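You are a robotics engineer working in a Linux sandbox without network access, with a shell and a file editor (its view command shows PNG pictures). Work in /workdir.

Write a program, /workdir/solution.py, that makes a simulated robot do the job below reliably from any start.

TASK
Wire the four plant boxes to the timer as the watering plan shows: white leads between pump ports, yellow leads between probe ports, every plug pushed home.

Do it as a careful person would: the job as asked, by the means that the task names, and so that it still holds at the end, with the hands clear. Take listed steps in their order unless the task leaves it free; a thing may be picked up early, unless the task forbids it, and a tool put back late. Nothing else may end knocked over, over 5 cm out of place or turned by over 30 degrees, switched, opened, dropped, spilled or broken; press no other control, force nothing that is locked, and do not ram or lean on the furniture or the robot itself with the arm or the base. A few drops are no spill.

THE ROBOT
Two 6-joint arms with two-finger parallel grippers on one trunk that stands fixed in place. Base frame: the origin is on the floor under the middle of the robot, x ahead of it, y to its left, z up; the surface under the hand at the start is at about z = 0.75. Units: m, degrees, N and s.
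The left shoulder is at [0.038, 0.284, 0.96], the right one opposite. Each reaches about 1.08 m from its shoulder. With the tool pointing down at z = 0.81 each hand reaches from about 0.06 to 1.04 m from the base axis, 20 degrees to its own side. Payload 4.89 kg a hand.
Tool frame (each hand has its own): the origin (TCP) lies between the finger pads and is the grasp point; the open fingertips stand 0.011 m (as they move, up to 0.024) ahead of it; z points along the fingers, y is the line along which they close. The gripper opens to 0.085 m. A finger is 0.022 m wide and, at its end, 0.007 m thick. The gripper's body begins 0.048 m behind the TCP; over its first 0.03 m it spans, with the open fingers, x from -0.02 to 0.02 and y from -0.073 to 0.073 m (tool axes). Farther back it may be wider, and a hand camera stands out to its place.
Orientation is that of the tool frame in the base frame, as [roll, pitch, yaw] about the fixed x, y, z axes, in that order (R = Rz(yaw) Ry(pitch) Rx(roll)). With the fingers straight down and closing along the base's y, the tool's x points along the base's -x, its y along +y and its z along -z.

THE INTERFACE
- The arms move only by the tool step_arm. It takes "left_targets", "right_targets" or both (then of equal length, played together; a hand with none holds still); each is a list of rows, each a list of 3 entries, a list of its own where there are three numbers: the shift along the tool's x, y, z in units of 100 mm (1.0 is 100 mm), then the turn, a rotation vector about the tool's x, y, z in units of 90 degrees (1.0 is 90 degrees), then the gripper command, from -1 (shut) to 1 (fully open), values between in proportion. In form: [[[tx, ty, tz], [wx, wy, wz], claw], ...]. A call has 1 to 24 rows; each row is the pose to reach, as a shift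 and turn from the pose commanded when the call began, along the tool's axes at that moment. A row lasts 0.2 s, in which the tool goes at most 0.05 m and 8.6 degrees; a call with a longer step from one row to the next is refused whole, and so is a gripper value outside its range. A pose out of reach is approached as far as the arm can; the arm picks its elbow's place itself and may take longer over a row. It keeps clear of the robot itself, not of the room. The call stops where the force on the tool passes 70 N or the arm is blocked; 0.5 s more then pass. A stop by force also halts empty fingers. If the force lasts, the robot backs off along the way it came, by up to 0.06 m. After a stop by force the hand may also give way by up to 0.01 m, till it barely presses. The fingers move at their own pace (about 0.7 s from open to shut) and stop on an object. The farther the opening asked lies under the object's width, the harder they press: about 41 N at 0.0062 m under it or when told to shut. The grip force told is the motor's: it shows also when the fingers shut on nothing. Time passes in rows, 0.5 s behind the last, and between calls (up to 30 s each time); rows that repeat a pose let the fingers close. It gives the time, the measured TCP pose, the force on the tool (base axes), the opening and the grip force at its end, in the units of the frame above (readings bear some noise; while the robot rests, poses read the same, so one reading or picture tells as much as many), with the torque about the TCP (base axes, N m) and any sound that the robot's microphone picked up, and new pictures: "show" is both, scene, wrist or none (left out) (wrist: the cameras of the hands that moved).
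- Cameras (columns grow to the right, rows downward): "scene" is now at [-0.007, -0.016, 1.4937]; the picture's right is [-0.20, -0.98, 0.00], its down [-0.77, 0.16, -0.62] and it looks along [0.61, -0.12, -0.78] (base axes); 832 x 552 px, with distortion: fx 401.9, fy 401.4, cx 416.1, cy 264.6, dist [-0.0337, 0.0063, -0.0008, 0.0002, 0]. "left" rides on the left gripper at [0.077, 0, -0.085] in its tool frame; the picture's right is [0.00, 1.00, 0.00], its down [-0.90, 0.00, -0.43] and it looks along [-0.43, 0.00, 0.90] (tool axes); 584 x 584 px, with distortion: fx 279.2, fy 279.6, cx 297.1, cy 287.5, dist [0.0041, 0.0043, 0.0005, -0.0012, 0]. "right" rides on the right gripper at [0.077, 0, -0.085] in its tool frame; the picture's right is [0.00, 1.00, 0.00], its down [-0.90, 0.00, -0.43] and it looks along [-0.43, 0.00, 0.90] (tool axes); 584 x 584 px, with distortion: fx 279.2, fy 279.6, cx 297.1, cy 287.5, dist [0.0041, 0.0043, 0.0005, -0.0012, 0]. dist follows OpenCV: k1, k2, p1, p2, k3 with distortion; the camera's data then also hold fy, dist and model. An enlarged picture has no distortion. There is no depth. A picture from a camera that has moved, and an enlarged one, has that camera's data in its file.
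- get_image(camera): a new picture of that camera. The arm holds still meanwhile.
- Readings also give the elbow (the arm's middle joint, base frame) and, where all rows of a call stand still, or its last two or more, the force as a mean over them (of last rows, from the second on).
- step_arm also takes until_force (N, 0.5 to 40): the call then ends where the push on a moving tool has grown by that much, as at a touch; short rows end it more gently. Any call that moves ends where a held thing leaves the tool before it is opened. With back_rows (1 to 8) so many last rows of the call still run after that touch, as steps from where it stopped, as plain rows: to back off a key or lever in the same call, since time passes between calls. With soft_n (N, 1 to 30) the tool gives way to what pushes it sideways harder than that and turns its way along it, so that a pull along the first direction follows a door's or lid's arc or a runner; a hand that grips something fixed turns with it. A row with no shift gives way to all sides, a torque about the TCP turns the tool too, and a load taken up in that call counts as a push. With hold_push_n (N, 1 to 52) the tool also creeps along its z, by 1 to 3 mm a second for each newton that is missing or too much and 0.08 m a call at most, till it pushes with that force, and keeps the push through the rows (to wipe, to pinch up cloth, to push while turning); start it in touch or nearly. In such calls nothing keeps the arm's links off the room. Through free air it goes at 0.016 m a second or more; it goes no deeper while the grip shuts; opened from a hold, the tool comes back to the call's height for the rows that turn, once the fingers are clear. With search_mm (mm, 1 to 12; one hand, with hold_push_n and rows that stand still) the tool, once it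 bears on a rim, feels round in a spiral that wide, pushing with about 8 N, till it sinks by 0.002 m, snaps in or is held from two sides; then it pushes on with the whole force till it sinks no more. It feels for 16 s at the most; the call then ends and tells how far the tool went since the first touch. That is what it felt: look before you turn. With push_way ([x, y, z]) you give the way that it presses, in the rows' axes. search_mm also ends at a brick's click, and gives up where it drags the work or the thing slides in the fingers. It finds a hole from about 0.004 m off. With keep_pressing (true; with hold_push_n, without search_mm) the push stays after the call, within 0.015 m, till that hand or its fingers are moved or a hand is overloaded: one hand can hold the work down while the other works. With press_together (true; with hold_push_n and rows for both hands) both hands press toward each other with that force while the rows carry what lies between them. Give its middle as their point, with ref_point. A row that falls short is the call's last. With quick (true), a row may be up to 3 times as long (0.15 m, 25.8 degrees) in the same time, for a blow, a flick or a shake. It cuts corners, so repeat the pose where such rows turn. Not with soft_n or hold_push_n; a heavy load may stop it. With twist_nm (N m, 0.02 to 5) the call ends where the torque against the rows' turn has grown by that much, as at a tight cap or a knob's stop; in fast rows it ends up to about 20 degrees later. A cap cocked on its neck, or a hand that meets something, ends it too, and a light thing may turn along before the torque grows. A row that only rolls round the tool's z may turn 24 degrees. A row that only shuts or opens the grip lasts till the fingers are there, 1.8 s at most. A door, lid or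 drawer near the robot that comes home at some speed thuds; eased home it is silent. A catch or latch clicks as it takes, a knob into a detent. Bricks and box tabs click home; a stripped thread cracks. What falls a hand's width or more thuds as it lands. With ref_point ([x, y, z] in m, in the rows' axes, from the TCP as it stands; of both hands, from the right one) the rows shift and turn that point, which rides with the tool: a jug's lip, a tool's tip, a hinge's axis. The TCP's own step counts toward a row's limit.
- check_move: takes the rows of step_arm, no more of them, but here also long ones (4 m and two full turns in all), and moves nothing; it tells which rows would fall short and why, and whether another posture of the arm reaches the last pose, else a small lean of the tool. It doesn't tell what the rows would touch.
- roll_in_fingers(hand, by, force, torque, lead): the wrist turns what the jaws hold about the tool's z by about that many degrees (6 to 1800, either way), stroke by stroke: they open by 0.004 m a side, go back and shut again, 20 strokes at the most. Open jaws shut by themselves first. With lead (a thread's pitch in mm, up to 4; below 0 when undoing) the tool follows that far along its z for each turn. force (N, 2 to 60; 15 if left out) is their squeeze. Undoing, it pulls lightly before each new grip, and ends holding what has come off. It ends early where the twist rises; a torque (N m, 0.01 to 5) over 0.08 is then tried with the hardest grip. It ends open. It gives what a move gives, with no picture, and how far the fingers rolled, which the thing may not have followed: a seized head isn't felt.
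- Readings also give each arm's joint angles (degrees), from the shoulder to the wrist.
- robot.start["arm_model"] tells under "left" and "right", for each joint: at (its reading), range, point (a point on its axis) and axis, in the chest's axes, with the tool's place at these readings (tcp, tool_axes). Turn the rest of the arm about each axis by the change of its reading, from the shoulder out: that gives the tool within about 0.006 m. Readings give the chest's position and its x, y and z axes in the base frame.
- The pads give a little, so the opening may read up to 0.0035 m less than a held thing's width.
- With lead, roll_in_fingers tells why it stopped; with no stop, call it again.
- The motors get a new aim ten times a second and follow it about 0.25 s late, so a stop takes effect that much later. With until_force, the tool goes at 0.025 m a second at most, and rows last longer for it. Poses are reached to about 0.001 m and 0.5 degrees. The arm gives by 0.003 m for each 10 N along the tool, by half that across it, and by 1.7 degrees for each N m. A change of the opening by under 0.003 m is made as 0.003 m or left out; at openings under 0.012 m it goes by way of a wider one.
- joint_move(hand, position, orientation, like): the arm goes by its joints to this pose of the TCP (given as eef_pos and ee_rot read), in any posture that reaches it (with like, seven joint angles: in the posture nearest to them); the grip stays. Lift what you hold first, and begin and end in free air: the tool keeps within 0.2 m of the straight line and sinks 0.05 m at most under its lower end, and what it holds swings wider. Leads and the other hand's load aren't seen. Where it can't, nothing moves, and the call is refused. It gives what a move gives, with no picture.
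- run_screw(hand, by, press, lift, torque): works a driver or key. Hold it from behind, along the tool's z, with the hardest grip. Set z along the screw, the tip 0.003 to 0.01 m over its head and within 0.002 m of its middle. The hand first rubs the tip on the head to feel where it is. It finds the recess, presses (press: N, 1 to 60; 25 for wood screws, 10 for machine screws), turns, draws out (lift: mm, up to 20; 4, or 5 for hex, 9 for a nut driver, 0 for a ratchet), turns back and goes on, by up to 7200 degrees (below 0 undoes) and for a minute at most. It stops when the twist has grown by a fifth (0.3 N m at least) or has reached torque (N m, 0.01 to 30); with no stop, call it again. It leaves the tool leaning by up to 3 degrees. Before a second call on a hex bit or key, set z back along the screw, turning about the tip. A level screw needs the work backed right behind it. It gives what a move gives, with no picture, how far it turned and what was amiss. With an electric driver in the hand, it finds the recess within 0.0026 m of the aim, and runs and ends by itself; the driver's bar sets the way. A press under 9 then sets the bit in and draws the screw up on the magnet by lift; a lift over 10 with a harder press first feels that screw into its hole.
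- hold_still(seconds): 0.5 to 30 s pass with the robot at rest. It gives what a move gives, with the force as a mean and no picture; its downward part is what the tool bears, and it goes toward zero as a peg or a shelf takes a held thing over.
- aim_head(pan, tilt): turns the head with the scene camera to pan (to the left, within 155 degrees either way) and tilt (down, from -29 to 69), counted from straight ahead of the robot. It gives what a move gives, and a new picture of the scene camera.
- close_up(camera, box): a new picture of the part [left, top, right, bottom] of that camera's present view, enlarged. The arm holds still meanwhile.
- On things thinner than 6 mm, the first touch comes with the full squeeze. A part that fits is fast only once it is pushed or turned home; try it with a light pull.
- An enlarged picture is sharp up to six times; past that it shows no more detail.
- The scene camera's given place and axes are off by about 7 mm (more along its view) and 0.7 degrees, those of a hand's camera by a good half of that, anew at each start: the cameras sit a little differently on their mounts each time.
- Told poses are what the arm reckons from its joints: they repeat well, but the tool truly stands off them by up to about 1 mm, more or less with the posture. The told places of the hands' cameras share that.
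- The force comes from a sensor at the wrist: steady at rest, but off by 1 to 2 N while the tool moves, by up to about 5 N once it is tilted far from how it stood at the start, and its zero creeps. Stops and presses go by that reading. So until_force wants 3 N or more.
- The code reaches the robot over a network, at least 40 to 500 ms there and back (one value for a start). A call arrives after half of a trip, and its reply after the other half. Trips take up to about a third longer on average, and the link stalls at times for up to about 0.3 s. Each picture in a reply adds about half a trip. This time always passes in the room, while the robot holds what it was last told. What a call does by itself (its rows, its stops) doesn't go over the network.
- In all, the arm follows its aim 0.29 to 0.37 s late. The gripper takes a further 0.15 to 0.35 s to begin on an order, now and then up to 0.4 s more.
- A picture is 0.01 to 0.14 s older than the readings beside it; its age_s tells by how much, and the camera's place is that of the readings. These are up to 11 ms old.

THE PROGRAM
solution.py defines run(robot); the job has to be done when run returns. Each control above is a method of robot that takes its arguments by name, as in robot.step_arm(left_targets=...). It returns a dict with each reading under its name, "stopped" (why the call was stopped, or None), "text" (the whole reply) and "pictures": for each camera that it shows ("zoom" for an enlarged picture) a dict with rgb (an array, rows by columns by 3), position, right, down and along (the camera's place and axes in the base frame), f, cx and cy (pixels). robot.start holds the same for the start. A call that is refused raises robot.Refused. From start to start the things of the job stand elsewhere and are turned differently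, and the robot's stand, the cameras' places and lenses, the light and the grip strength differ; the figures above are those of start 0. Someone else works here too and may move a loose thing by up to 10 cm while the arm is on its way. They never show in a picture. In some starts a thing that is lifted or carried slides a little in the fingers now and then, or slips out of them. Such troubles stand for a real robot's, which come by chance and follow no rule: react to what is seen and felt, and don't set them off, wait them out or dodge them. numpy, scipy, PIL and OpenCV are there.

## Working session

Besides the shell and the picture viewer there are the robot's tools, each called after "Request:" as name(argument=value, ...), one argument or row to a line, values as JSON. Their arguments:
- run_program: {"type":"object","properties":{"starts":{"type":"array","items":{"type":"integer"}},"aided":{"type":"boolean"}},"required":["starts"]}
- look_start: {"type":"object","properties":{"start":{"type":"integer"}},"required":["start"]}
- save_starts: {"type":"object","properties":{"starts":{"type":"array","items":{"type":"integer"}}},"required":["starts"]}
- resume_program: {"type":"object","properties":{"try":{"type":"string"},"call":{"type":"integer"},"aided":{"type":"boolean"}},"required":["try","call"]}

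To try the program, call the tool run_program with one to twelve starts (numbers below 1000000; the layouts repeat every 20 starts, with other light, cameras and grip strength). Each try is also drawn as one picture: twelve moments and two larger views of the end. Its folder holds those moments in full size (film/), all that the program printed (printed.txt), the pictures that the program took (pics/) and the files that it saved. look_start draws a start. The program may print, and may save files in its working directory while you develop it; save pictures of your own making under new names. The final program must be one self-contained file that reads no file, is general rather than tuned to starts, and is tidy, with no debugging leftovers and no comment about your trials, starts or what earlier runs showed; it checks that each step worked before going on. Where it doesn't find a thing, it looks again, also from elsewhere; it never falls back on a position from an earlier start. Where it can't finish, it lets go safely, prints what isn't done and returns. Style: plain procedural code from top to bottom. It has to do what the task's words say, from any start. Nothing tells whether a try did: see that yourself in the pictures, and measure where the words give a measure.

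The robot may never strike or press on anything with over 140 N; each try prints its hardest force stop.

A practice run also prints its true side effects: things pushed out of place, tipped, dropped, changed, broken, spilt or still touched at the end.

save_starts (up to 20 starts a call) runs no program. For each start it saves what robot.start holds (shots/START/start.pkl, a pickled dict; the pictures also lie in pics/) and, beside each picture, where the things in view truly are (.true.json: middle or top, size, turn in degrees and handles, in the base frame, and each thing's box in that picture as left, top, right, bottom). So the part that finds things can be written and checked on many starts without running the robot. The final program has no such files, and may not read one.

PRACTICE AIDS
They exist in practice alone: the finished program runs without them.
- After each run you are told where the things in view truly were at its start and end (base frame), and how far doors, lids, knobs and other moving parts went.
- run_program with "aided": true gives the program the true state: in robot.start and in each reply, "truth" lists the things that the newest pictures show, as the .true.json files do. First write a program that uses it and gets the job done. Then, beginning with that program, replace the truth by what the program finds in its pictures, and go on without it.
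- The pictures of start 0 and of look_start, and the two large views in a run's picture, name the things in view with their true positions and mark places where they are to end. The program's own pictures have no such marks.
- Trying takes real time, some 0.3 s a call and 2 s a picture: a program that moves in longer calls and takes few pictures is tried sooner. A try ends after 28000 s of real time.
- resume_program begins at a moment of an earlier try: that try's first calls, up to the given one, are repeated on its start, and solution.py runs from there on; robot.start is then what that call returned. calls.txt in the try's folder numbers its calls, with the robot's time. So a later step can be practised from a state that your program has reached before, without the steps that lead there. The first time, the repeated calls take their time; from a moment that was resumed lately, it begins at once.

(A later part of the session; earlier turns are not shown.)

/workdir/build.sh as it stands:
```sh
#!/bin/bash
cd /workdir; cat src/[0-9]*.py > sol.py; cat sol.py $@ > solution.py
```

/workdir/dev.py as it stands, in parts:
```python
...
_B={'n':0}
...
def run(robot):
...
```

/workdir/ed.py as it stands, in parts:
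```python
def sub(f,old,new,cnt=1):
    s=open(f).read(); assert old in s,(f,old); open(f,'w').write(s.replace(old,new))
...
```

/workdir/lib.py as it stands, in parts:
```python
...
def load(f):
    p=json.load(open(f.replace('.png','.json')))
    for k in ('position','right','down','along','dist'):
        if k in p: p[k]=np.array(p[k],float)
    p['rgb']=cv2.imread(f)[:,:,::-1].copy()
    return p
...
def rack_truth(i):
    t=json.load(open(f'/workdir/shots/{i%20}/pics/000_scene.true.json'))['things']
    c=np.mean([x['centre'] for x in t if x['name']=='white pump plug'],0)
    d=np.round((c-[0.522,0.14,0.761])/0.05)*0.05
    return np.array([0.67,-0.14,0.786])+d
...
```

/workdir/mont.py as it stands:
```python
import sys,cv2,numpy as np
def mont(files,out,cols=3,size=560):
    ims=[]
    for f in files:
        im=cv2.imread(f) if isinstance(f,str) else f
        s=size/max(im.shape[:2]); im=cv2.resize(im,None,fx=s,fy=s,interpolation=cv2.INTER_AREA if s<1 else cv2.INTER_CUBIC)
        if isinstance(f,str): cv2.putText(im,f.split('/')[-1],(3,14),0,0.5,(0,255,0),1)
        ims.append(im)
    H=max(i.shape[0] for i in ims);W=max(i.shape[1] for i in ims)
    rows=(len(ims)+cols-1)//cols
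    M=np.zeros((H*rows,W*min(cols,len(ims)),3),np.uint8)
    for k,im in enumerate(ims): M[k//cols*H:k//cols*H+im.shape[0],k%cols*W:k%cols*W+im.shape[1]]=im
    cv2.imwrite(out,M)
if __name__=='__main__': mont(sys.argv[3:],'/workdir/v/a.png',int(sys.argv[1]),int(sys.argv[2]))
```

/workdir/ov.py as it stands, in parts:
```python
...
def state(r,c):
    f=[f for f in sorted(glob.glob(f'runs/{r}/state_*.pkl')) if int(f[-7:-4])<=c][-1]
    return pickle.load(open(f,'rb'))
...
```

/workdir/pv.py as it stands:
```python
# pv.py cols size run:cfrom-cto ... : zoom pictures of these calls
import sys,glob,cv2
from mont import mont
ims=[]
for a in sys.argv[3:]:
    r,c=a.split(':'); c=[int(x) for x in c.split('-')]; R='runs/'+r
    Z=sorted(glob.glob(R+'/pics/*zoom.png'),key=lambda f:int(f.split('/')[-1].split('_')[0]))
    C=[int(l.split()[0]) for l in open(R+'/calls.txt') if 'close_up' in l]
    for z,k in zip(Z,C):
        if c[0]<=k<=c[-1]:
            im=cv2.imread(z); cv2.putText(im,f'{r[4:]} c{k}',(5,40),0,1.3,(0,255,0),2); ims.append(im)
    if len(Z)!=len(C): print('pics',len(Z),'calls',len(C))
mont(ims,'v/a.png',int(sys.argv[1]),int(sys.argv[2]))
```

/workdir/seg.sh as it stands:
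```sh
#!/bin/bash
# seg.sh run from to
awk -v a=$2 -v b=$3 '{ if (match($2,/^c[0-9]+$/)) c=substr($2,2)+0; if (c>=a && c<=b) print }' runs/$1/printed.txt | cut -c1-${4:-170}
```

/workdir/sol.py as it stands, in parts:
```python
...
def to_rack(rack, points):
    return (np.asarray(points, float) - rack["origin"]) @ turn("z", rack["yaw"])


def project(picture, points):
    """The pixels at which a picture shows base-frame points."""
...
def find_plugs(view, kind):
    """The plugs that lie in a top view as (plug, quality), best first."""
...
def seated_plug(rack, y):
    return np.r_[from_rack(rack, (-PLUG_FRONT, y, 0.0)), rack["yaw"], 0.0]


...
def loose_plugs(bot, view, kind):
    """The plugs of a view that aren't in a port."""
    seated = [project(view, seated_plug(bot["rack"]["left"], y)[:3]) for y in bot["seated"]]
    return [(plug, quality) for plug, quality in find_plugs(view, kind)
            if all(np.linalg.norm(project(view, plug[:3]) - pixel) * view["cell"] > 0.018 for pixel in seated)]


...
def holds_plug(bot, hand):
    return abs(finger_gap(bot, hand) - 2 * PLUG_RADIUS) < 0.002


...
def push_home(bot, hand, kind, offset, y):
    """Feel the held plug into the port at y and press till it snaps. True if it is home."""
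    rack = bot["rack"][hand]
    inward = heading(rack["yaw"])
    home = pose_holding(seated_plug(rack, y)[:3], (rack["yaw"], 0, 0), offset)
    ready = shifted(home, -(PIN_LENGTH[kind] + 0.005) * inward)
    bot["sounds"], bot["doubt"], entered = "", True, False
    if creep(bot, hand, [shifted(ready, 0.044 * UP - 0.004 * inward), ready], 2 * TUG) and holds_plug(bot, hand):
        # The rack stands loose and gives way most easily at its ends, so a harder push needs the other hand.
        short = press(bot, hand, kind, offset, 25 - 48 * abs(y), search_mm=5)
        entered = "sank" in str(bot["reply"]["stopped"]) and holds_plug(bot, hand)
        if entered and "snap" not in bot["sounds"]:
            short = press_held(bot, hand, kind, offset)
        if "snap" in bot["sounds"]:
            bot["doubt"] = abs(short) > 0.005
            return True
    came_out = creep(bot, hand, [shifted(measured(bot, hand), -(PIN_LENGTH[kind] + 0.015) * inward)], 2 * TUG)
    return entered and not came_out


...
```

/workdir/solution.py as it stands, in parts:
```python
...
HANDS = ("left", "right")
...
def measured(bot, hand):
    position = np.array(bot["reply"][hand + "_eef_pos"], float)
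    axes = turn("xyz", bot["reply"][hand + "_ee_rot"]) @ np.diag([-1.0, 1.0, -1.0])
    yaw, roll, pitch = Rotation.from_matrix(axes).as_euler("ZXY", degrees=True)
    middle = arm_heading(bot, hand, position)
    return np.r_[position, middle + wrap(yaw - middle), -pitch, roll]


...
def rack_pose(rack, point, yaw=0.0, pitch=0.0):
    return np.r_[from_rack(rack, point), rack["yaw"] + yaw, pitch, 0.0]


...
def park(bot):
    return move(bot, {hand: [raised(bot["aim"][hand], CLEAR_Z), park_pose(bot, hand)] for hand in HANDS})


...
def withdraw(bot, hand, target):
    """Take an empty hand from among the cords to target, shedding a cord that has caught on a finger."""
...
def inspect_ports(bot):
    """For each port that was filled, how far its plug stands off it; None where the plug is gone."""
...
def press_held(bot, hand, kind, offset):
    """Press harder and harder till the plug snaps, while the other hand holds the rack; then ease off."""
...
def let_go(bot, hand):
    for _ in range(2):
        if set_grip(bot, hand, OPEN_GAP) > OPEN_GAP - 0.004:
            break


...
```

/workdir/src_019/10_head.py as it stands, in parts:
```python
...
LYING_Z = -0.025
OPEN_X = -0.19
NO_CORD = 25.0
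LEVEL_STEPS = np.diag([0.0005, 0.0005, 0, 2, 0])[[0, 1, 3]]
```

```bash
cd /workdir && cat x1.py; ls runs/019_start68 | head -80 | tr '\n' ' '; python3 pv.py 4 450 019_start68:327-336
```

```text
# ======== EXPERIMENT
import pickle
np.set_printoptions(precision=3,suppress=True,linewidth=200)
STATE=pickle.loads(%r)
START=pickle.loads(%r)
def run(robot):
    now=robot.start
    class P:
        start=START; Refused=robot.Refused
        def __getattr__(s,n): return getattr(robot,n)
    bot=dict(STATE,robot=P(),reply=now,sounds='',misses=0,doubt=False)
    bot['aim']={h:measured(bot,h) for h in HANDS}; hand='right'; bot['gap'][hand]=0.0
    rack=bot['rack'][hand]; offset=np.array([-0.0033,0,0.0228]); y=-0.152
    start=bot['aim'][hand]
    x_from, y_from, _ = to_rack(rack, start[:3])
    end = raised(pose_holding(from_rack(rack, (-0.105, y, 0.0)), (rack["yaw"], 0, 0), offset), CARRY_Z)
    bow = np.r_[from_rack(rack, (min(x_from, -0.15) / 2 - 0.075, 0.3 * y_from + 0.7 * y, 0.0)), 0.4 * start[3] + 0.6 * end[3], 0, 0]
    home = pose_holding(seated_plug(rack, y)[:3], (rack["yaw"], 0, 0), offset); ready=shifted(home,-0.015*heading(rack['yaw']))
    poses=split_path(start,[raised(start, CARRY_Z), raised(bow, CARRY_Z), end,shifted(ready,0.044*UP),ready])
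    sc=robot.get_image(camera='scene')['pictures']['scene']; px=np.clip(project(sc,from_rack(rack,[(x,y,-0.03) for x in(-0.3,0.03) for y in(-0.25,0.42)])),0,[831,551])
    for k,p in enumerate(poses):
        creep(bot,hand,[p])
        r=robot.close_up(camera='scene',box=[int(v) for v in np.r_[px.min(0),px.max(0)]])
        print(k,to_rack(rack,p[:3]),round(p[3]),[((to_rack(rack,np.array(t['centre']))*1000).round().tolist(),t['yaw'],t['tilt']) for t in r['truth'] if 'white pump plug' in t['name']][4:6])
calls.txt d021_ov.jpg d028_ab.jpg d050_ov.jpg d054_ab.jpg d067_ov.jpg d074_ab.jpg d090_ov.jpg d094_ab.jpg d113_ov.jpg d120_ab.jpg d142_ov.jpg d146_ab.jpg d165_ov.jpg d172_ab.jpg d188_ov.jpg d192_ab.jpg d205_ov.jpg d209_ab.jpg d229_ov.jpg d233_ab.jpg d246_ov.jpg d250_ab.jpg d270_ov.jpg d274_ab.jpg d287_ov.jpg d291_ab.jpg d310_ov.jpg d314_ab.jpg d336_ov.jpg d339_ov.jpg d342_ov.jpg d346_ab.jpg d357_ov.jpg d360_ov.jpg d363_ov.jpg d367_ab.jpg d378_ov.jpg d381_ov.jpg d384_ov.jpg d402_ov.jpg d405_ov.jpg d408_ov.jpg d434_ov.jpg d437_ov.jpg d440_ov.jpg d447_ab.jpg d468_ov.jpg d472_ab.jpg d494_ov.jpg d497_ov.jpg d500_ov.jpg d504_ab.jpg d515_ov.jpg d518_ov.jpg d521_ov.jpg d525_ab.jpg d536_ov.jpg d539_ov.jpg d542_ov.jpg d560_ov.jpg d563_ov.jpg d566_ov.jpg d593_ov.jpg d597_ab.jpg d616_ov.jpg d620_ab.jpg d639_ov.jpg d643_ab.jpg film film.png final.png pics printed.txt solution.py state_018.pkl state_047.pkl state_064.pkl state_087.pkl state_110.pkl 
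```

```bash
cd /workdir && python3 pv.py 4 450 019_start68:340-350; ./seg.sh 019_start68 342 470 200 | grep -v "^      mv" | cut -c1-200
```

```text
1230 c342  survey pump -> None
     leads [(0.259, [(-20, 654, 80)])]
1230 c342 >plug_in (pump, {plugs:([0.6513 0.5634 0.7608 80.0 0.0000]),seen:(True),port:0.2590}, (0.0750, 0.2590))
     q [0.63, 0.6, 0.57, 0.52, 0.32, 0.32]
1238 c346  locate_plug left -> None
1255 c348  withdraw left -> True
1255 c348  plug_in pump -> False
1260 c352  sight_port (probe, -0.2590) -> [-0.0001 -0.2591 0.0000]
1264 c354  sight_port (pump, 0.0750) -> None
1264 c354  follow_rack  -> True
     q []
     q []
     q []
     q []
     q [0.59, 0.47]
1277 c363  survey pump -> None
     leads [(0.259, [(-20, 654, 80)])]
1277 c363 >plug_in (pump, {plugs:([0.6511 0.5634 0.7608 80.0 0.0000]),seen:(True),port:0.2590}, (0.0750, 0.2590))
     q [0.66, 0.61, 0.6, 0.54, 0.39]
1285 c367  locate_plug left -> None
1302 c369  withdraw left -> True
1302 c369  plug_in pump -> False
1308 c373  sight_port (probe, -0.2590) -> [-0.0000 -0.2590 0.0000]
1312 c375  sight_port (pump, 0.0750) -> None
1312 c375  follow_rack  -> True
     q []
     q []
     q []
     q []
     q [0.53, 0.4, 0.36]
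1325 c384  survey pump -> None
     leads [(0.259, [(-18, 654, 108)])]
1325 c384 >plug_in (pump, {plugs:([0.6536 0.5634 0.7608 108.0 0.0000]),seen:(True),port:0.2590}, (0.0750, 0.2590))
1345 c391  take_by_cord left -> None
1363 c393  withdraw left -> True
1363 c393  plug_in pump -> False
1368 c397  sight_port (probe, -0.2590) -> [-0.0001 -0.2591 0.0000]
1373 c399  sight_port (pump, 0.0750) -> None
1373 c399  follow_rack  -> True
     q []
     q []
     q []
     q []
     q [0.57, 0.47]
1386 c408  survey pump -> None
     leads [(0.259, [(-27, 654, 80)])]
1386 c408 >plug_in (pump, {plugs:([0.6570 0.1684 0.7858 -0.1915 0.0000], [0.6443 0.5634 0.7608 80.0 0.0000]),seen:(True),port:None}, (0.2590, 0.0750))
1412 c417  hold_rack right -> True
1422 c420  unplug left -> [-0.0030 0.0000 0.0177]
1422 c420  free_spot  -> [0.4691 -0.0299 0.7609]
1434 c421  lift_lead left -> False
1434 c421  free_spot  -> [0.4808 0.3880 0.7608]
1451 c423  lay_down left -> [0.4798 0.3874 0.7569 -99.7 0.0000]
1463 c425  withdraw left -> True
1463 c425  plug_in pump -> False
1468 c429  sight_port (probe, -0.2590) -> [-0.0002 -0.2593 0.0000]
1472 c431  sight_port (pump, 0.2590) -> [0.0001 0.2592 0.0000]
1472 c431  follow_rack  -> True
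     q [0.74]
     q [0.74]
     q [0.86]
     q [0.86]
     q [0.85, 0.62]
1485 c440  survey pump -> None
     leads [(None, [(-190, 497, -52), (-114, 170, -97)])]
1485 c440 >plug_in (pump, {plugs:([0.4803 0.4072 0.7608 -52.0 0.0000], [0.5559 0.0795 0.7609 -97.0 0.0000]),seen:(True, True),port:None}, (0.2590, 0.0750))
     q [0.9]
1506 c450  locate_plug left -> ([0.4806 0.4083 0.7558 -52.4 0.0037], ({..}, {..}))
1511 c452  take_plug left -> [-0.0030 0.0000 0.0186]
1511 c452  free_spot  -> [0.4681 -0.0289 0.7609]
1545 c454  lift_lead left -> True
1566 c455  carry_to_port left -> True
1583 c457  press left -> 0.0033
1592 c460  hold_rack right -> True
1594 c461  press left -> -0.0013
1597 c462  press left -> -0.0013
1598 c463  push_home left -> True
1609 c465  withdraw left -> True
1609 c465  plug_in pump -> True
     q [0.9]
1614 c468  survey pump -> None
     leads [(0.259, [(-192, 18, -99)])]
1614 c468 >plug_in (pump, {plugs:([0.4772 -0.0720 0.7608 -99.0 0.0000]),seen:(True),port:0.2590}, (0.0750, 0.2590))
     q [0.95]
```

View /workdir/v/a.png

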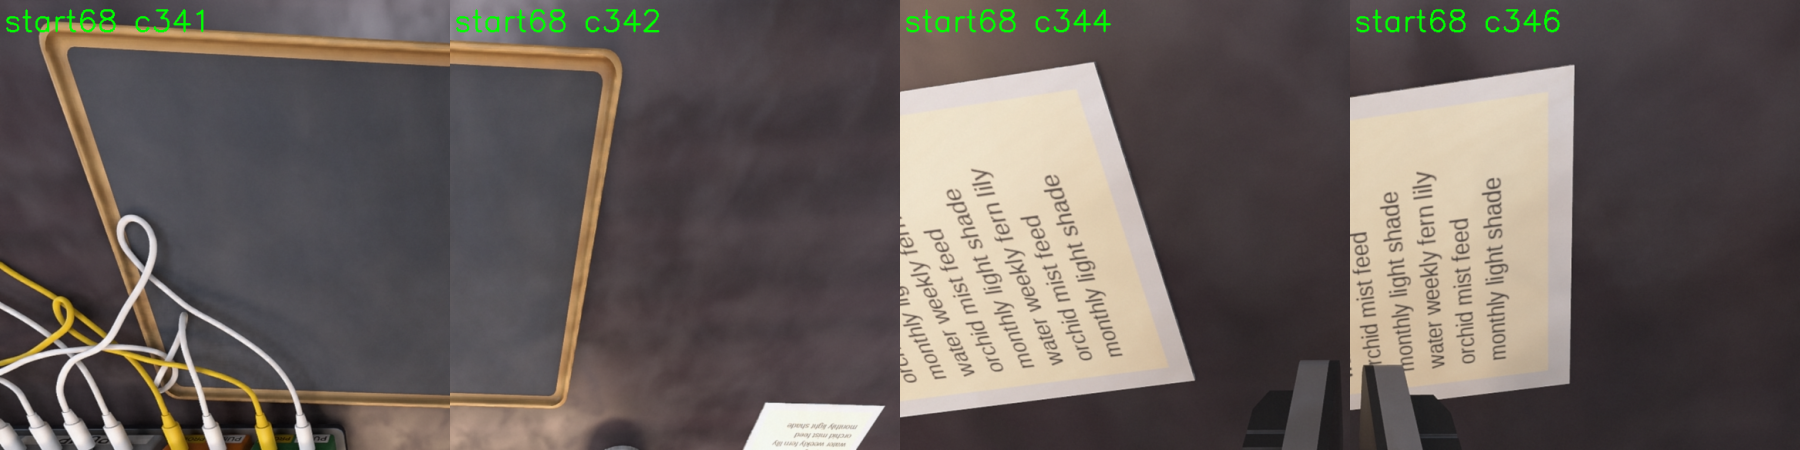

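```bash
cd /workdir && python3 summ.py runs/01[059]_* | grep -v "^rack now" | sed 's/ ok |/|/g; s/c[0-9]* p[ru] \([-0-9]*[ab]\): [LR] 1[789]\.[0-9]\( lift\)\?\( hold\)\?|/./g' | cut -c1-700; cat src/40_leads.py
```

```text
== runs/010_start21

# ---------------------------------------------------------------- seeing the leads
# A plug is (x, y, z, yaw, tilt): the middle of its body and the way its pin points.

def lead_likeness(rgb, cell):
    """How much each cell of a top view looks like white lead, yellow lead or a tray's rim."""
    hue, saturation, _ = cv2.split(cv2.cvtColor(cv2.GaussianBlur(rgb.astype(np.float32), (0, 0), 0.8),
                                                cv2.COLOR_RGB2HSV))
    red, green, blue = cv2.split(rgb.astype(np.float32))
    window = np.ones((int(0.03 / cell) | 1,) * 2, np.uint8)
    ground = cv2.morphologyEx(np.where(rgb.any(axis=2), green, 255), cv2.MORPH_OPEN, window)
    white = np.maximum(green - ground, 0) * np.clip((0.38 - saturation) / 0.12, 0, 1)
    lemon = (green - (red + blue) / 2) * (hue < 70)
    yellow_hue = np.median(hue[lemon >= np.percentile(lemon, 99)])
    if not 40 < yellow_hue < 58:
        yellow_hue = 48
    yellow_hue = min(yellow_hue, 50)
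    is_yellow = np.clip((hue - yellow_hue + 9) / 4, 0, 1) * (hue < 70)
    yellow = np.maximum(green - blue, 0) * is_yellow * np.clip((saturation - 0.15) / 0.15, 0, 1)
    maps = {"rim": ((hue > 20) & (hue < yellow_hue - 8) & (saturation > 0.38) & (red > 70)).astype(np.float32)}
    for kind, strength in (("pump", white), ("probe", yellow)):
        strong = strength[strength >= 0.6 * np.percentile(strength, 99.7)]
        maps[kind] = np.minimum(strength / max(np.median(strong), 55.0), 1.1).astype(np.float32)
    return maps


def top_view(pictures, centre, yaw, length, width, cell):
    """Pictures taken from one place, redrawn as one that looks straight down on a level patch."""
    position, down, right = pictures[0]["position"], -heading(yaw), -heading(yaw + 90)
    rows, columns = np.arange(-length / 2, length / 2, cell), np.arange(-width / 2, width / 2, cell)
    grid = plane_grid(centre, down, rows, right, columns)
    view = {"position": position, "right": right, "down": down, "along": -UP, "grid": grid, "cell": cell,
            "f": (position[2] - centre[2]) / cell,
            "cx": (position - grid[0, 0]) @ right / cell, "cy": (position - grid[0, 0]) @ down / cell}
    inset = np.zeros(grid.shape[:2], np.float32)
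    for picture in pictures:
        rgb = resample(picture, grid)
        depth = cv2.distanceTransform(rgb.any(axis=2).astype(np.uint8), cv2.DIST_L2, 3)
        for name, likeness in lead_likeness(rgb, cell).items():
            view[name] = np.where(depth > inset, likeness, view.get(name, np.float32(0)))
        inset = np.maximum(inset, depth)
    view["seen"] = inset > 0
    return view


def unveiled(view, kind):
    """The view with leads of that kind filled in where a cord of the other kind lies across them."""
    def disc(width):
        return cv2.getStructuringElement(cv2.MORPH_ELLIPSE, (int(width / view["cell"]) | 1,) * 2)

    veil = cv2.dilate(view[OTHER[kind]], disc(0.003)) > 0.5
    bridged = cv2.morphologyEx(view[kind], cv2.MORPH_CLOSE, disc(0.013))
    return dict(view, **{kind: np.where(veil, bridged, view[kind])})


def likeness_at(view, name, points):
    pixels = project(view, points)
    return ndimage.map_coordinates(view[name], [pixels[..., 1], pixels[..., 0]], order=1)


def plug_axis(plugs):
    yaw, tilt = np.radians(plugs[..., 3]), np.radians(plugs[..., 4])
    return np.stack([np.cos(yaw) * np.cos(tilt), np.sin(yaw) * np.cos(tilt), np.sin(tilt)], axis=-1)


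def on_plugs(view, kind, plugs, marks):
    """Likeness at marks on each plug, given along it, across it and round its rim as the view sees it."""
    axis, sight = plug_axis(plugs), plugs[:, :3] - view["position"]
    across = np.cross(axis, sight)
    across /= np.linalg.norm(across, axis=1, keepdims=True)
    bulge = np.cross(axis, across) * np.where((axis * sight).sum(axis=1) < 0, -1.0, 1.0)[:, None]
    return likeness_at(view, kind, plugs[:, None, :3] + marks @ np.stack([axis, across, bulge], axis=1))


def plug_outline():
    """Marks on a plug's outline (sides, neck, front, shoulders) and the way outward at each."""
    marks = []
    for side in (-1, 1):
        marks += [(along, 6 * side, 0, 0, side, 0) for along in (-10, -6, -2, 2, 6, 10)]
        marks += [(along, (5.7 + 0.12 * along) * side, 0, 0, side, 0) for along in (-18, -20, -22)]
        for end, offsets in ((1, (3.4, 3.9, 4.4, 4.9)), (-1, (4.8, 5.1, 5.4))):
            for offset in offsets:
                rise = np.sqrt(36 - offset ** 2) * end
                marks.append((12.3 * end, offset * side, rise, end, offset * side / 12, rise / 12))
    marks = np.array(marks, float)
    return marks[:, :3] / 1000, marks[:, 3:]


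def outline_match(view, kind, plugs, margin):
    """Mean contrast across the outline of each plug."""
    marks, outward = plug_outline()
    inside = on_plugs(view, kind, plugs, marks - margin * outward)
    outside = on_plugs(view, kind, plugs, marks + margin * outward)
    return np.clip(inside - outside, -0.2, 1.0).mean(axis=1)


def fill_match(view, kind, plugs):
    """How well the least lead-like parts of each plug's body, neck and cord end are covered."""
    marks = [(along, across, 0) for along in (-10, -3, 3, 10) for across in (-3.7, 0, 3.7)]
    marks += [(along, across, 0) for along in (-15, -19) for across in (-1.8, 1.8)]
    marks += [(along, 0, 0) for along in (-22, -25, -28, -31)]
    return np.sort(on_plugs(view, kind, plugs, np.array(marks) / 1000), axis=1)[:, :4].mean(axis=1)


def fit_plug(views, kind, plug, steps, margins):
    """The plug moved by multiples of the steps till its outline fits the views best, and that fit."""
    moves = (np.indices((3,) * len(steps)).reshape(len(steps), -1).T - 1) @ np.array(steps)
    for margin in margins:
        for scale in (margin / 0.001, margin / 0.003):
            for _ in range(8):
                tries = plug + scale * moves
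                match = np.mean([outline_match(view, kind, tries, margin) for view in views], axis=0)
                if match.max() <= match[len(moves) // 2]:
                    break
                plug = tries[match.argmax()]
    return plug, match.max()


def plug_in_space(views, kind, plug):
    """A plug's place, yaw and tilt from views taken on either side of it."""
    views = [dict(view, **{kind: cv2.GaussianBlur(np.minimum(view[kind] / 0.7, 1), (0, 0), 0.0005 / view["cell"])})
             for view in views]
    sight = plug[:3] - views[0]["position"]
    guesses = plug + np.outer(np.arange(-0.008, 0.04, 0.001), np.r_[sight / sight[2], 0, 0])
    plug = guesses[sum(outline_match(view, kind, guesses, 0.0015) for view in views).argmax()]
    for margins in ([0.0015, 0.0007], [0.0007, 0.0002]):
        seen = np.array([fit_plug([view], kind, plug, LEVEL_STEPS, margins)[0] for view in views])
        sights = seen[:, :3] - [view["position"] for view in views]
        sights /= np.linalg.norm(sights, axis=1, keepdims=True)
        flatten = np.eye(3) - sights[:, :, None] * sights[:, None, :]
        middle = np.linalg.solve(flatten.sum(axis=0), np.einsum("kij,kj->i", flatten, seen[:, :3]))
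        axis = np.linalg.svd(np.cross(sights, plug_axis(seen)))[2][-1]
        axis *= np.sign(axis @ plug_axis(plug))
        plug = np.r_[middle, np.degrees([np.arctan2(axis[1], axis[0]), np.arcsin(axis[2])])]
    return plug, min(outline_match(view, kind, plug[None], 0.0015)[0] for view in views)


def clutter_beside(views, point, yaw, shift, width):
    """The area (mm2) of cord and rim under open fingers, shifted that far left of a thing of that width."""
    across = np.arange(-width / 2 - 0.012, width / 2 + 0.0121, 0.001) + shift
    grid = plane_grid(point, heading(yaw), np.arange(-0.012, 0.0121, 0.001),
                      heading(yaw + 90), across[abs(across) > width / 2 + 0.002])
    return np.mean([(np.max([likeness_at(view, name, grid) for name in KINDS + ("rim",)], axis=0) > 0.55).sum()
                    for view in views])


def plug_gap(a, b):
    """The least distance between the centre lines of two plugs' bodies, seen from above."""
    along = np.linspace(-0.016, 0.012, 8)[:, None]
    offsets = (a[:3] + along * plug_axis(a))[:, None] - (b[:3] + along * plug_axis(b))
    return np.linalg.norm(offsets[..., :2], axis=2).min()


def best_apart(found):
    """The (plug, quality) items, best first, without those that overlap a better one."""
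    kept = []
    for plug, quality in sorted(found, key=lambda item: -item[1]):
        if all(plug_gap(plug, other) > 0.008 for other, _ in kept):
            kept.append((plug, quality))
    return kept


def find_plugs(view, kind):
    """The plugs that lie in a top view as (plug, quality), best first."""
    thickness = cv2.distanceTransform((view[kind] > 0.4).astype(np.uint8), cv2.DIST_L2, 5) * view["cell"]
    stride = int(round(0.002 / view["cell"]))
    centres = view["grid"][::stride, ::stride][thickness[::stride, ::stride] > 0.004]
    yaws = np.arange(-180.0, 180.0, 6.0)
    plugs = np.c_[np.repeat(centres, len(yaws), axis=0), np.tile(yaws, len(centres)),
                  np.zeros(len(centres) * len(yaws))]
    for mark in ((-0.02, 0, 0), (0.009, 0.003, 0), (0.009, -0.003, 0), (-0.027, 0, 0)):
        plugs = plugs[on_plugs(view, kind, plugs, np.array([mark]))[:, 0] > 0.3]
    quality = outline_match(view, kind, plugs, 0.002) * np.minimum(fill_match(view, kind, plugs) / 0.6, 1)
    found = []
    while len(found) < 16 and quality.max(initial=0) > 0.25:
        rough = plugs[quality.argmax()]
        quality[(np.linalg.norm(plugs[:, :2] - rough[:2], axis=1) < 0.012)
                & (abs(wrap(plugs[:, 3] - rough[3])) < 45)] = 0
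        plug, match = fit_plug([view], kind, rough, LEVEL_STEPS, [0.0015])
        found.append((plug, match * min(fill_match(view, kind, plug[None])[0] / 0.6, 1)))
    return best_apart([(plug, quality) for plug, quality in found if quality > 0.25])


def follow_cord(view, kind, plug, others, length):
    """Trace a plug's cord. Gives its likeliest course, and for each other plug the cost of ending there."""
    step, bends = 0.005, np.radians([-30, -20, -12, -5, 0, 5, 12, 20, 30])
    paths = (plug[:3] + PLUG_TAIL * plug_axis(plug))[None, None]
    angles, costs = np.radians([plug[3] + 180.0]), np.zeros(1)
    endings = np.full(len(others), np.inf)
    for count in range(1, int(length / step) + 1):
        parents = np.repeat(np.arange(len(angles)), len(bends))
        bend = np.tile(bends, len(angles))
        angles = angles[parents] + bend
        ahead = np.c_[np.cos(angles), np.sin(angles), 0 * angles]
        points = paths[parents, -1] + step * ahead
        points[:, 2] = np.maximum(points[:, 2] - 0.0015, view["grid"][0, 0, 2] - 0.004)
        beside = np.cross(ahead, UP)[:, None] * np.array([-0.0032, -0.001, 0.001, 0.0032])[:, None]
        cover = np.minimum(likeness_at(view, kind, points[:, None] + beside), 0.8)
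        costs = (costs[parents] + 4 * (0.8 - cover[:, 1:3].mean(axis=1)) ** 2
                 + 0.25 * cover[:, ::3].mean(axis=1) + 1.5 * bend ** 2)
        misfit = ((count * step - CORD_LENGTH) / 0.02) ** 2
        for k, other in enumerate(others if misfit < 12 else []):
            miss = np.linalg.norm((points - other[:3] - PLUG_TAIL * plug_axis(other))[:, :2], axis=1)
            arrives = (miss < 0.005) & (ahead @ plug_axis(other) > 0.85)
            endings[k] = min(endings[k], costs[arrives].min(initial=np.inf) + misfit)
        order = np.argsort(costs)
        places = np.c_[points[order, :2] / 0.002, angles[order] / 0.25].round() @ [1e7, 1e3, 1]
        keep = order[np.sort(np.unique(places, return_index=True)[1])[:150]]
        paths = np.concatenate([paths[parents[keep]], points[keep, None]], axis=1)
        angles, costs = angles[keep], costs[keep]
    return paths[0], endings


def cheapest_pairing(costs, left):
    """The split of the indices in left into pairs that has the least cost, and that cost."""
    if len(left) < 2:
        return [], 0.0
    options = []
    for mate in left[1:]:
        pairs, cost = cheapest_pairing(costs, [k for k in left[1:] if k != mate])
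        options.append(([(left[0], mate)] + pairs, cost + costs[left[0], mate]))
    return min(options, key=lambda option: option[1])
Traceback (most recent call last):
  File "/workdir/summ.py", line 16, in <module>
    if n=='locate_plug': cur+=' '+m[4][0].upper()+(' NOLOC' if r=='None' else '')
                         ^^^^^^^^^^^^^^^^^^^^^^^^^^^^^^^^^^^^^^^^^^^^^^^^^^^^^^^^
TypeError: unsupported operand type(s) for +=: 'NoneType' and 'str'
```

```bash
cd /workdir && python3 summ.py runs/01[59]_* | grep -v "^rack now" | sed 's/ ok |/|/g; s/c[0-9]* p[ru] \([-0-9]*[ab]\): [LR] 1[789]\.[0-9]\( lift\)\?\( hold\)\?|/./g' | cut -c1-900; grep -h "     leads" runs/01[59]_*/printed.txt | python3 -c "
import sys,re,numpy as np
P=np.array([[int(a),int(b)] for l in sys.stdin for a,b in re.findall(r'\((-?\d+), (-?\d+), -?\d+\)',l)])
print(len(P)); print(np.percentile(P[:,0],[0,.2,1,50,99,99.8,100])); print(np.percentile(P[:,1],[0,.2,1,50,99,99.8,100])); print(sorted(set(map(tuple,P[(abs(P[:,1])>500)|(P[:,0]>-50)].tolist()))))"
```

```text
== runs/015_start35
1979
[-258.    -257.    -254.    -154.     -31.56   -19.912  -17.   ]
[-388. -388. -387.   64.  453.  654.  654.]
[(-49, -380), (-49, -379), (-49, 368), (-49, 369), (-49, 379), (-49, 380), (-49, 382), (-48, -380), (-48, -379), (-48, -373), (-48, -372), (-48, 368), (-48, 374), (-47, -372), (-47, 374), (-47, 375), (-46, -376), (-46, 383), (-46, 384), (-45, -376), (-45, 372), (-45, 378), (-45, 388), (-44, -382), (-44, -381), (-44, 374), (-44, 375), (-44, 388), (-43, 373), (-43, 374), (-43, 385), (-43, 386), (-42, -379), (-42, -375), (-42, 373), (-42, 386), (-41, -379), (-39, 130), (-37, 130), (-36, -348), (-35, 134), (-33, 132), (-32, 128), (-30, 105), (-30, 134), (-28, 136), (-27, 654), (-26, 101), (-25, 105), (-25, 654), (-21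, 105), (-20, 654), (-18, 654), (-17, 654)]Traceback (most recent call last):
  File "/workdir/summ.py", line 16, in <module>
    if n=='locate_plug': cur+=' '+m[4][0].upper()+(' NOLOC' if r=='None' else '')
                         ^^^^^^^^^^^^^^^^^^^^^^^^^^^^^^^^^^^^^^^^^^^^^^^^^^^^^^^^
TypeError: unsupported operand type(s) for +=: 'NoneType' and 'str'
```

```bash
cd /workdir && cat lib.py | head -40; ls shots | tr '\n' ' '; python3 - <<'E'
import json,glob,numpy as np
from lib import *
import sol
for i in range(20):
    fs=glob.glob(f'shots/{i}/**/*.true.json',recursive=True)
    T={}
    for f in fs:
        d=json.load(open(f)); d=d if isinstance(d,list) else d.get('things') or d.get('truth')
        for t in d: T[t['name']]=t
    r=rack_truth(i)
    if i==0: print(r, list(T.values())[0])
    out=[]
    for n,t in T.items():
        if any(w in n for w in('plug','lead','port','cord')): continue
        c=t.get('centre') or t.get('top')
        try: p=sol.to_rack(r,np.array(c))
        except Exception as e: print(e,r); raise
        if p[0]<0.1: out.append((n[:22],(p[:2]*1000).round().astype(int).tolist()))
    print(i,out)
E
```

```text
import numpy as np, cv2, pickle, json
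def proj(p,P):
    P=np.atleast_2d(np.asarray(P,float))-np.asarray(p['position'])
    x=P@np.asarray(p['right']);y=P@np.asarray(p['down']);z=P@np.asarray(p['along'])
    x=x/z;y=y/z
    k=p.get('dist')
    if k is not None:
        r=x*x+y*y; s=1+k[0]*r+k[1]*r*r+k[4]*r**3
        x,y=x*s+2*k[2]*x*y+k[3]*(r+2*x*x),y*s+k[2]*(r+2*y*y)+2*k[3]*x*y
    return np.stack([p['f']*x+p['cx'],p.get('fy',p['f'])*y+p['cy']],1)
def load(f):
    p=json.load(open(f.replace('.png','.json')))
    for k in ('position','right','down','along','dist'):
        if k in p: p[k]=np.array(p[k],float)
    p['rgb']=cv2.imread(f)[:,:,::-1].copy()
    return p
def ray(p,uv):
    uv=np.atleast_2d(np.asarray(uv,float))
    K=np.array([[p['f'],0,p['cx']],[0,p.get('fy',p['f']),p['cy']],[0,0,1]])
    n=cv2.undistortPoints(uv[:,None,:],K,np.asarray(p.get('dist',np.zeros(5)),float))[:,0]
    d=n[:,:1]*p['right']+n[:,1:]*p['down']+p['along']
    return d/np.linalg.norm(d,axis=1,keepdims=True)
def tri(obs):
    A=np.zeros((3,3));b=np.zeros(3)
    for p,uv in obs:
        d=ray(p,uv)[0];M=np.eye(3)-np.outer(d,d);A+=M;b+=M@p['position']
    X=np.linalg.solve(A,b)
    return X,[np.linalg.norm(proj(p,X)[0]-uv) for p,uv in obs]
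def onplane(p,uv,axis,val):
    d=ray(p,uv);t=(val-p['position'][axis])/d[:,axis]
    return p['position']+d*t[:,None]
np.set_printoptions(precision=4,suppress=True,linewidth=160)
def rack_truth(i):
    t=json.load(open(f'/workdir/shots/{i%20}/pics/000_scene.true.json'))['things']
    c=np.mean([x['centre'] for x in t if x['name']=='white pump plug'],0)
    d=np.round((c-[0.522,0.14,0.761])/0.05)*0.05
    return np.array([0.67,-0.14,0.786])+d
def drawview(sol,view,kind,found,paths=(),scale=1):
    im=(np.clip(np.dstack([view['pump']*.8,view['pump']*.8+view['probe']*.8,view['pump']*.8+view['probe']*.8+view['rim']*.4]),0,1)*255).astype(np.uint8)
    im=cv2.resize(im,None,fx=scale,fy=scale)
0 1 10 11 12 13 14 15 16 17 18 19 2 3 4 5 6 7 8 9 [ 0.67  -0.14   0.786] {'name': 'white pump lead', 'centre': [0.6, 0.122, 0.758], 'corners': [[0.588, 0.037, 0.757], [0.612, 0.037, 0.757], [0.619, 0.218, 0.761], [0.581, 0.218, 0.761]], 'top_z': 0.761, 'box': [173, 227, 306, 262]}
0 []
1 []
2 []
3 []
4 []
5 []
6 []
7 []
8 []
9 []
10 []
11 []
12 []
13 []
14 []
15 []
16 []
17 []
18 []
19 []
```

```bash
cd /workdir && python3 - <<'E'
import json,glob,numpy as np
from lib import *
for i in range(20):
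    fs=glob.glob(f'shots/{i}/pics/*.true.json')
    T={}
    for f in fs:
        for t in json.load(open(f))['things']: T[t['name']]=t
    print(i,list(T))
    if i>2: break
E
python3 mont.py 5 380 $(for i in $(seq 0 19); do echo shots/$i/pics/000_scene.png; done)
```

```text
0 ['white pump lead', 'white pump plug', 'yellow probe lead', 'yellow probe plug']
1 ['white pump lead', 'white pump plug', 'yellow probe lead', 'yellow probe plug']
2 ['white pump lead', 'white pump plug', 'yellow probe lead', 'yellow probe plug']
3 ['white pump lead', 'white pump plug', 'yellow probe lead', 'yellow probe plug']
```

View /workdir/v/a.png

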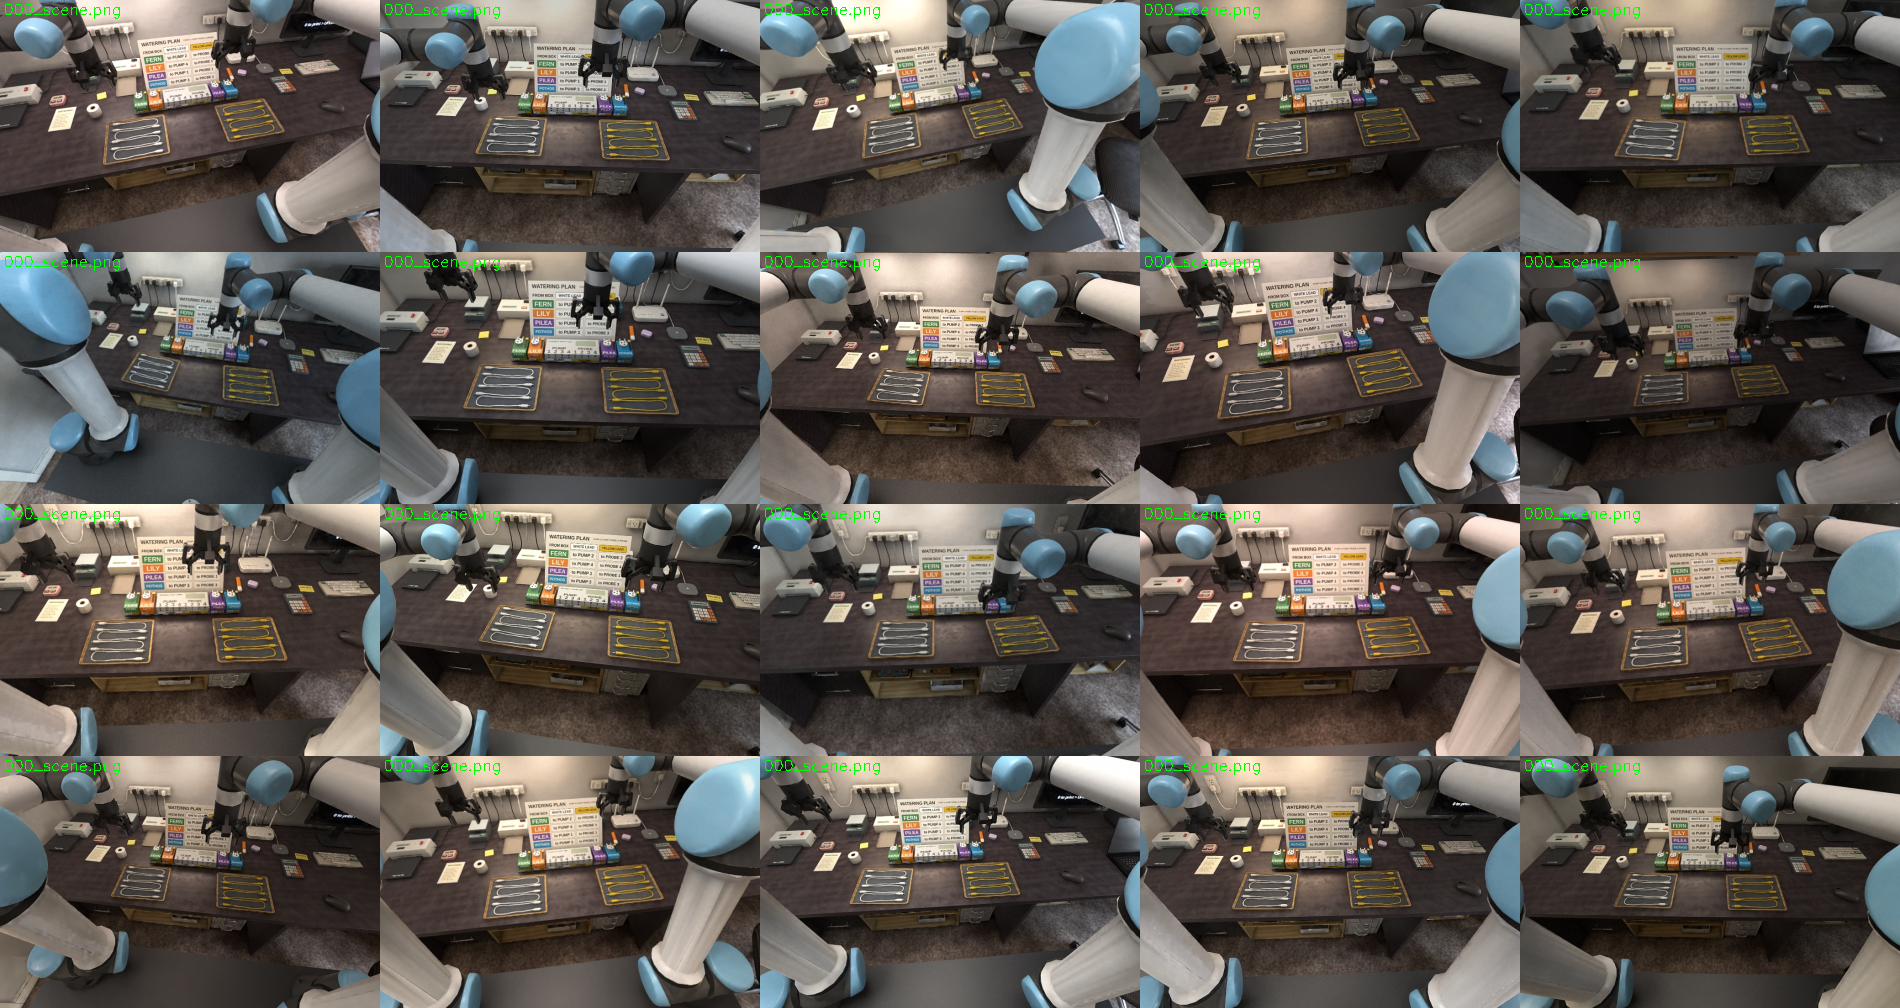

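```bash
cd /workdir && cat ed.py; cat x1b.py | cut -c1-200 | head -30; python3 - <<'E'
from ed import *
sub(H,'''        entered = "sank" in str(bot["reply"]["stopped"]) and holds_plug(bot, hand)
''','''        entered = holds_plug(bot, hand) and (abs(short) < 0.006 or "sank" in str(bot["reply"]["stopped"]))
''')
sub(S,'''    """The plugs of a view that aren't in a port."""
    seated = [project(view, seated_plug(bot["rack"]["left"], y)[:3]) for y in bot["seated"]]
    return [(plug, quality) for plug, quality in find_plugs(view, kind)
            if all(''','''    """The plugs of a view that aren't in a port. What lies far beside the rack is no plug."""
    rack = bot["rack"]["left"]
    seated = [project(view, seated_plug(rack, y)[:3]) for y in bot["seated"]]
    return [(plug, quality) for plug, quality in find_plugs(view, kind)
            if abs(to_rack(rack, plug[:3])[1]) < FARTHEST_Y
            and all(''')
sub('src/10_head.py','OPEN_X = -0.19\n','OPEN_X = -0.19\nFARTHEST_Y = 0.57\n')
E
./build.sh; ls runs/019_start68/state*
```

```text
def sub(f,old,new,cnt=1):
    s=open(f).read(); assert old in s,(f,old); open(f,'w').write(s.replace(old,new))
def between(f,a,b,new):
    s=open(f).read(); i=s.index(a); j=s.index(b,i) if b else len(s); open(f,'w').write(s[:i]+new+s[j:])
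L,M,S,H,J='src/40_leads.py','src/60_motion.py','src/70_survey.py','src/80_handle.py','src/90_job.py'

# ======== EXPERIMENT
import pickle
np.set_printoptions(precision=3,suppress=True,linewidth=200)
STATE=pickle.loads(b'\x80\x04\x95\xf0\x05\x00\x00\x00\x00\x00\x00}\x94(\x8c\x03gap\x94}\x94(\x8c\x04left\x94G?\x94z\xe1G\xae\x14{\x8c\x05right\x94G?\x94z\xe1G\xae\x14{u\x8c\x04rack\x94}\x94(h\x03}\x94
START=pickle.loads(b"\x80\x04\x95\xed\x06\x00\x00\x00\x00\x00\x00}\x94(\x8c\x0echest position\x94]\x94(G\xbf\x1a6\xe2\xeb\x1cC-G\xbf\x1a6\xe2\xeb\x1cC-G?\xee\xb6\xae}Vl\xf4e\x8c\tarm_model\x94}\x94(\x
def run(robot):
    now=robot.start
    class P:
        start=START; Refused=robot.Refused
        def __getattr__(s,n): return getattr(robot,n)
    bot=dict(STATE,robot=P(),reply=now,sounds='',misses=0,doubt=False)
    bot['aim']={h:measured(bot,h) for h in HANDS}; hand='right'; bot['gap'][hand]=0.0
    rack=bot['rack'][hand]; offset=np.array([-0.0033,0,0.0228]); y=-0.152
    start=bot['aim'][hand]
    x_from, y_from, _ = to_rack(rack, start[:3])
    end = raised(pose_holding(from_rack(rack, (-0.105, y, 0.0)), (rack["yaw"], 0, 0), offset), CARRY_Z)
    bow = np.r_[from_rack(rack, (min(x_from, -0.15) / 2 - 0.075, 0.3 * y_from + 0.7 * y, 0.0)), 0.4 * start[3] + 0.6 * end[3], 0, 0]
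    home = pose_holding(seated_plug(rack, y)[:3], (rack["yaw"], 0, 0), offset); ready=shifted(home,-0.015*heading(rack['yaw']))
    poses=split_path(start,[raised(start, CARRY_Z), raised(bow, CARRY_Z), end,shifted(ready,0.044*UP),ready])
    sc=robot.get_image(camera='scene')['pictures']['scene']; px=np.clip(project(sc,from_rack(rack,[(x,y,-0.03) for x in(-0.3,0.03) for y in(-0.25,0.42)])),0,[831,551])
    for k,p in enumerate(poses):
        creep(bot,hand,[p])
        r=robot.close_up(camera='scene',box=[int(v) for v in np.r_[px.min(0),px.max(0)]])
        print(k,to_rack(rack,p[:3]),round(p[3]),[((to_rack(rack,np.array(t['centre']))*1000).round().tolist(),t['yaw'],t['tilt']) for t in r['truth'] if 'white pump plug' in t['name']][4:6])
runs/019_start68/state_018.pkl
runs/019_start68/state_047.pkl
runs/019_start68/state_064.pkl
runs/019_start68/state_087.pkl
runs/019_start68/state_110.pkl
runs/019_start68/state_139.pkl
runs/019_start68/state_162.pkl
runs/019_start68/state_185.pkl
runs/019_start68/state_202.pkl
runs/019_start68/state_226.pkl
runs/019_start68/state_243.pkl
runs/019_start68/state_267.pkl
runs/019_start68/state_284.pkl
runs/019_start68/state_307.pkl
runs/019_start68/state_327.pkl
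runs/019_start68/state_348.pkl
runs/019_start68/state_369.pkl
runs/019_start68/state_393.pkl
runs/019_start68/state_425.pkl
runs/019_start68/state_465.pkl
runs/019_start68/state_485.pkl
runs/019_start68/state_506.pkl
runs/019_start68/state_527.pkl
runs/019_start68/state_551.pkl
runs/019_start68/state_590.pkl
runs/019_start68/state_613.pkl
runs/019_start68/state_636.pkl
```

Request:
save_starts(
  starts=[68],
)

```text
shots/68: start.pkl, pics/000_scene.true.json, pics/000_right.true.json, pics/000_left.true.json
```

```bash
cd /workdir && cat > xr.py <<'E'
# usage: python3 xr.py state.pkl startno body.py  -> builds solution.py for resume_program
import sys,pickle,subprocess,numpy as np,textwrap
st=pickle.load(open(sys.argv[1],'rb')); S=pickle.load(open(f'shots/{sys.argv[2]}/start.pkl','rb'))
S={k:v for k,v in S.items() if k not in('text','truth')}
shapes={c:p['rgb'].shape for c,p in S['pictures'].items()}
S['pictures']={c:{k:v for k,v in p.items() if k!='rgb'} for c,p in S['pictures'].items()}
open('_x.py','w').write(f'''
import pickle
STATE=pickle.loads({pickle.dumps(st)!r})
START=pickle.loads({pickle.dumps(S)!r})
for _c,_s in {shapes!r}.items(): START['pictures'][_c]['rgb']=np.zeros(_s,np.uint8)
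_B['limit']=1e5
def _run(robot):
    now=robot.start; robot.start=START
    bot=dict(STATE,robot=robot,reply=now,sounds='',misses=0,doubt=False,views=[]); _B['bot']=bot
    bot['aim']={{h:measured(bot,h) for h in HANDS}}
'''+textwrap.indent(open(sys.argv[3]).read(),'    '))
subprocess.run(['./build.sh','dev.py','_x.py'])
E
cat > b1.py <<'E'
print(now['text'])
hand='left' if now['time']<1500 else 'right'
bot['gap'][hand]=0.0
print(press_held(bot,hand,'pump',np.array([-0.0032,0,0.0185])), bot['sounds'])
let_go(bot,hand); bot['seated'].add(0.075)
withdraw(bot, hand, rack_pose(bot["rack"][hand], (-0.08, 0.075, 0.2)))
inspect_ports(bot); park(bot)
E
python3 xr.py runs/019_start68/state_307.pkl 68 b1.py
```

```text
(no output)
```

Request:
resume_program(
  try="019_start68",
  call=322,
)

```text
start 68: the program ran to its end; ended at 1224 s after 19 calls; force stops 0; side effects: none; picture: runs/021_start68/film.png
truly, at the start (base frame, m): white pump lead middle [0.445, 0.219, 0.758]; white pump plug middle [0.421, 0.104, 0.761], turned 178.0 degrees; white pump plug middle [0.459, 0.102, 0.761], turned 178.0 degrees; white pump lead middle [0.496, 0.182, 0.758]; white pump plug middle [0.481, 0.299, 0.761], turned -2.0 degrees; white pump plug middle [0.519, 0.297, 0.761], turned -2.0 degrees; white pump lead middle [0.549, 0.215, 0.758]; white pump plug middle [0.525, 0.099, 0.761], turned 178.0 degrees; white pump plug middle [0.563, 0.098, 0.761], turned 178.0 degrees; white pump lead middle [0.6, 0.177, 0.758]; white pump plug middle [0.585, 0.294, 0.761], turned -2.0 degrees; white pump plug middle [0.623, 0.293, 0.761], turned -2.0 degrees; yellow probe lead middle [0.447, -0.395, 0.758]; yellow probe plug middle [0.424, -0.277, 0.761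], turned 2.0 degrees; yellow probe plug middle [0.462, -0.276, 0.761], turned 2.0 degrees; yellow probe lead middle [0.497, -0.359, 0.758]
truly, at the end (base frame, m): white pump lead middle [0.588, -0.18, 0.775]; white pump plug middle [0.657, -0.046, 0.786], turned -89.0 degrees; white pump plug middle [0.656, -0.316, 0.786], turned -93.0 degrees; white pump lead middle [0.565, 0.077, 0.775]; white pump plug middle [0.657, -0.015, 0.786], turned -91.0 degrees; white pump plug middle [0.657, 0.168, 0.786], turned -89.0 degrees; white pump lead middle [0.564, -0.112, 0.767]; white pump plug middle [0.657, -0.242, 0.786], turned -92.0 degrees; white pump plug middle [0.657, 0.014, 0.785], turned -89.0 degrees; white pump lead middle [0.596, 0.034, 0.774]; white pump plug middle [0.657, -0.075, 0.787], turned -89.0 degrees; white pump plug middle [0.657, 0.094, 0.786], turned -91.0 degrees; yellow probe lead middle [0.593, 0.001, 0.773]; yellow probe plug middle [0.659, -0.135, 0.786], turned -90.0 degrees; yellow probe plug middle [0.659, 0.137, 0.786], turned -89.0 degrees; yellow probe lead middle [0.497, -0.359, 0.758]
```

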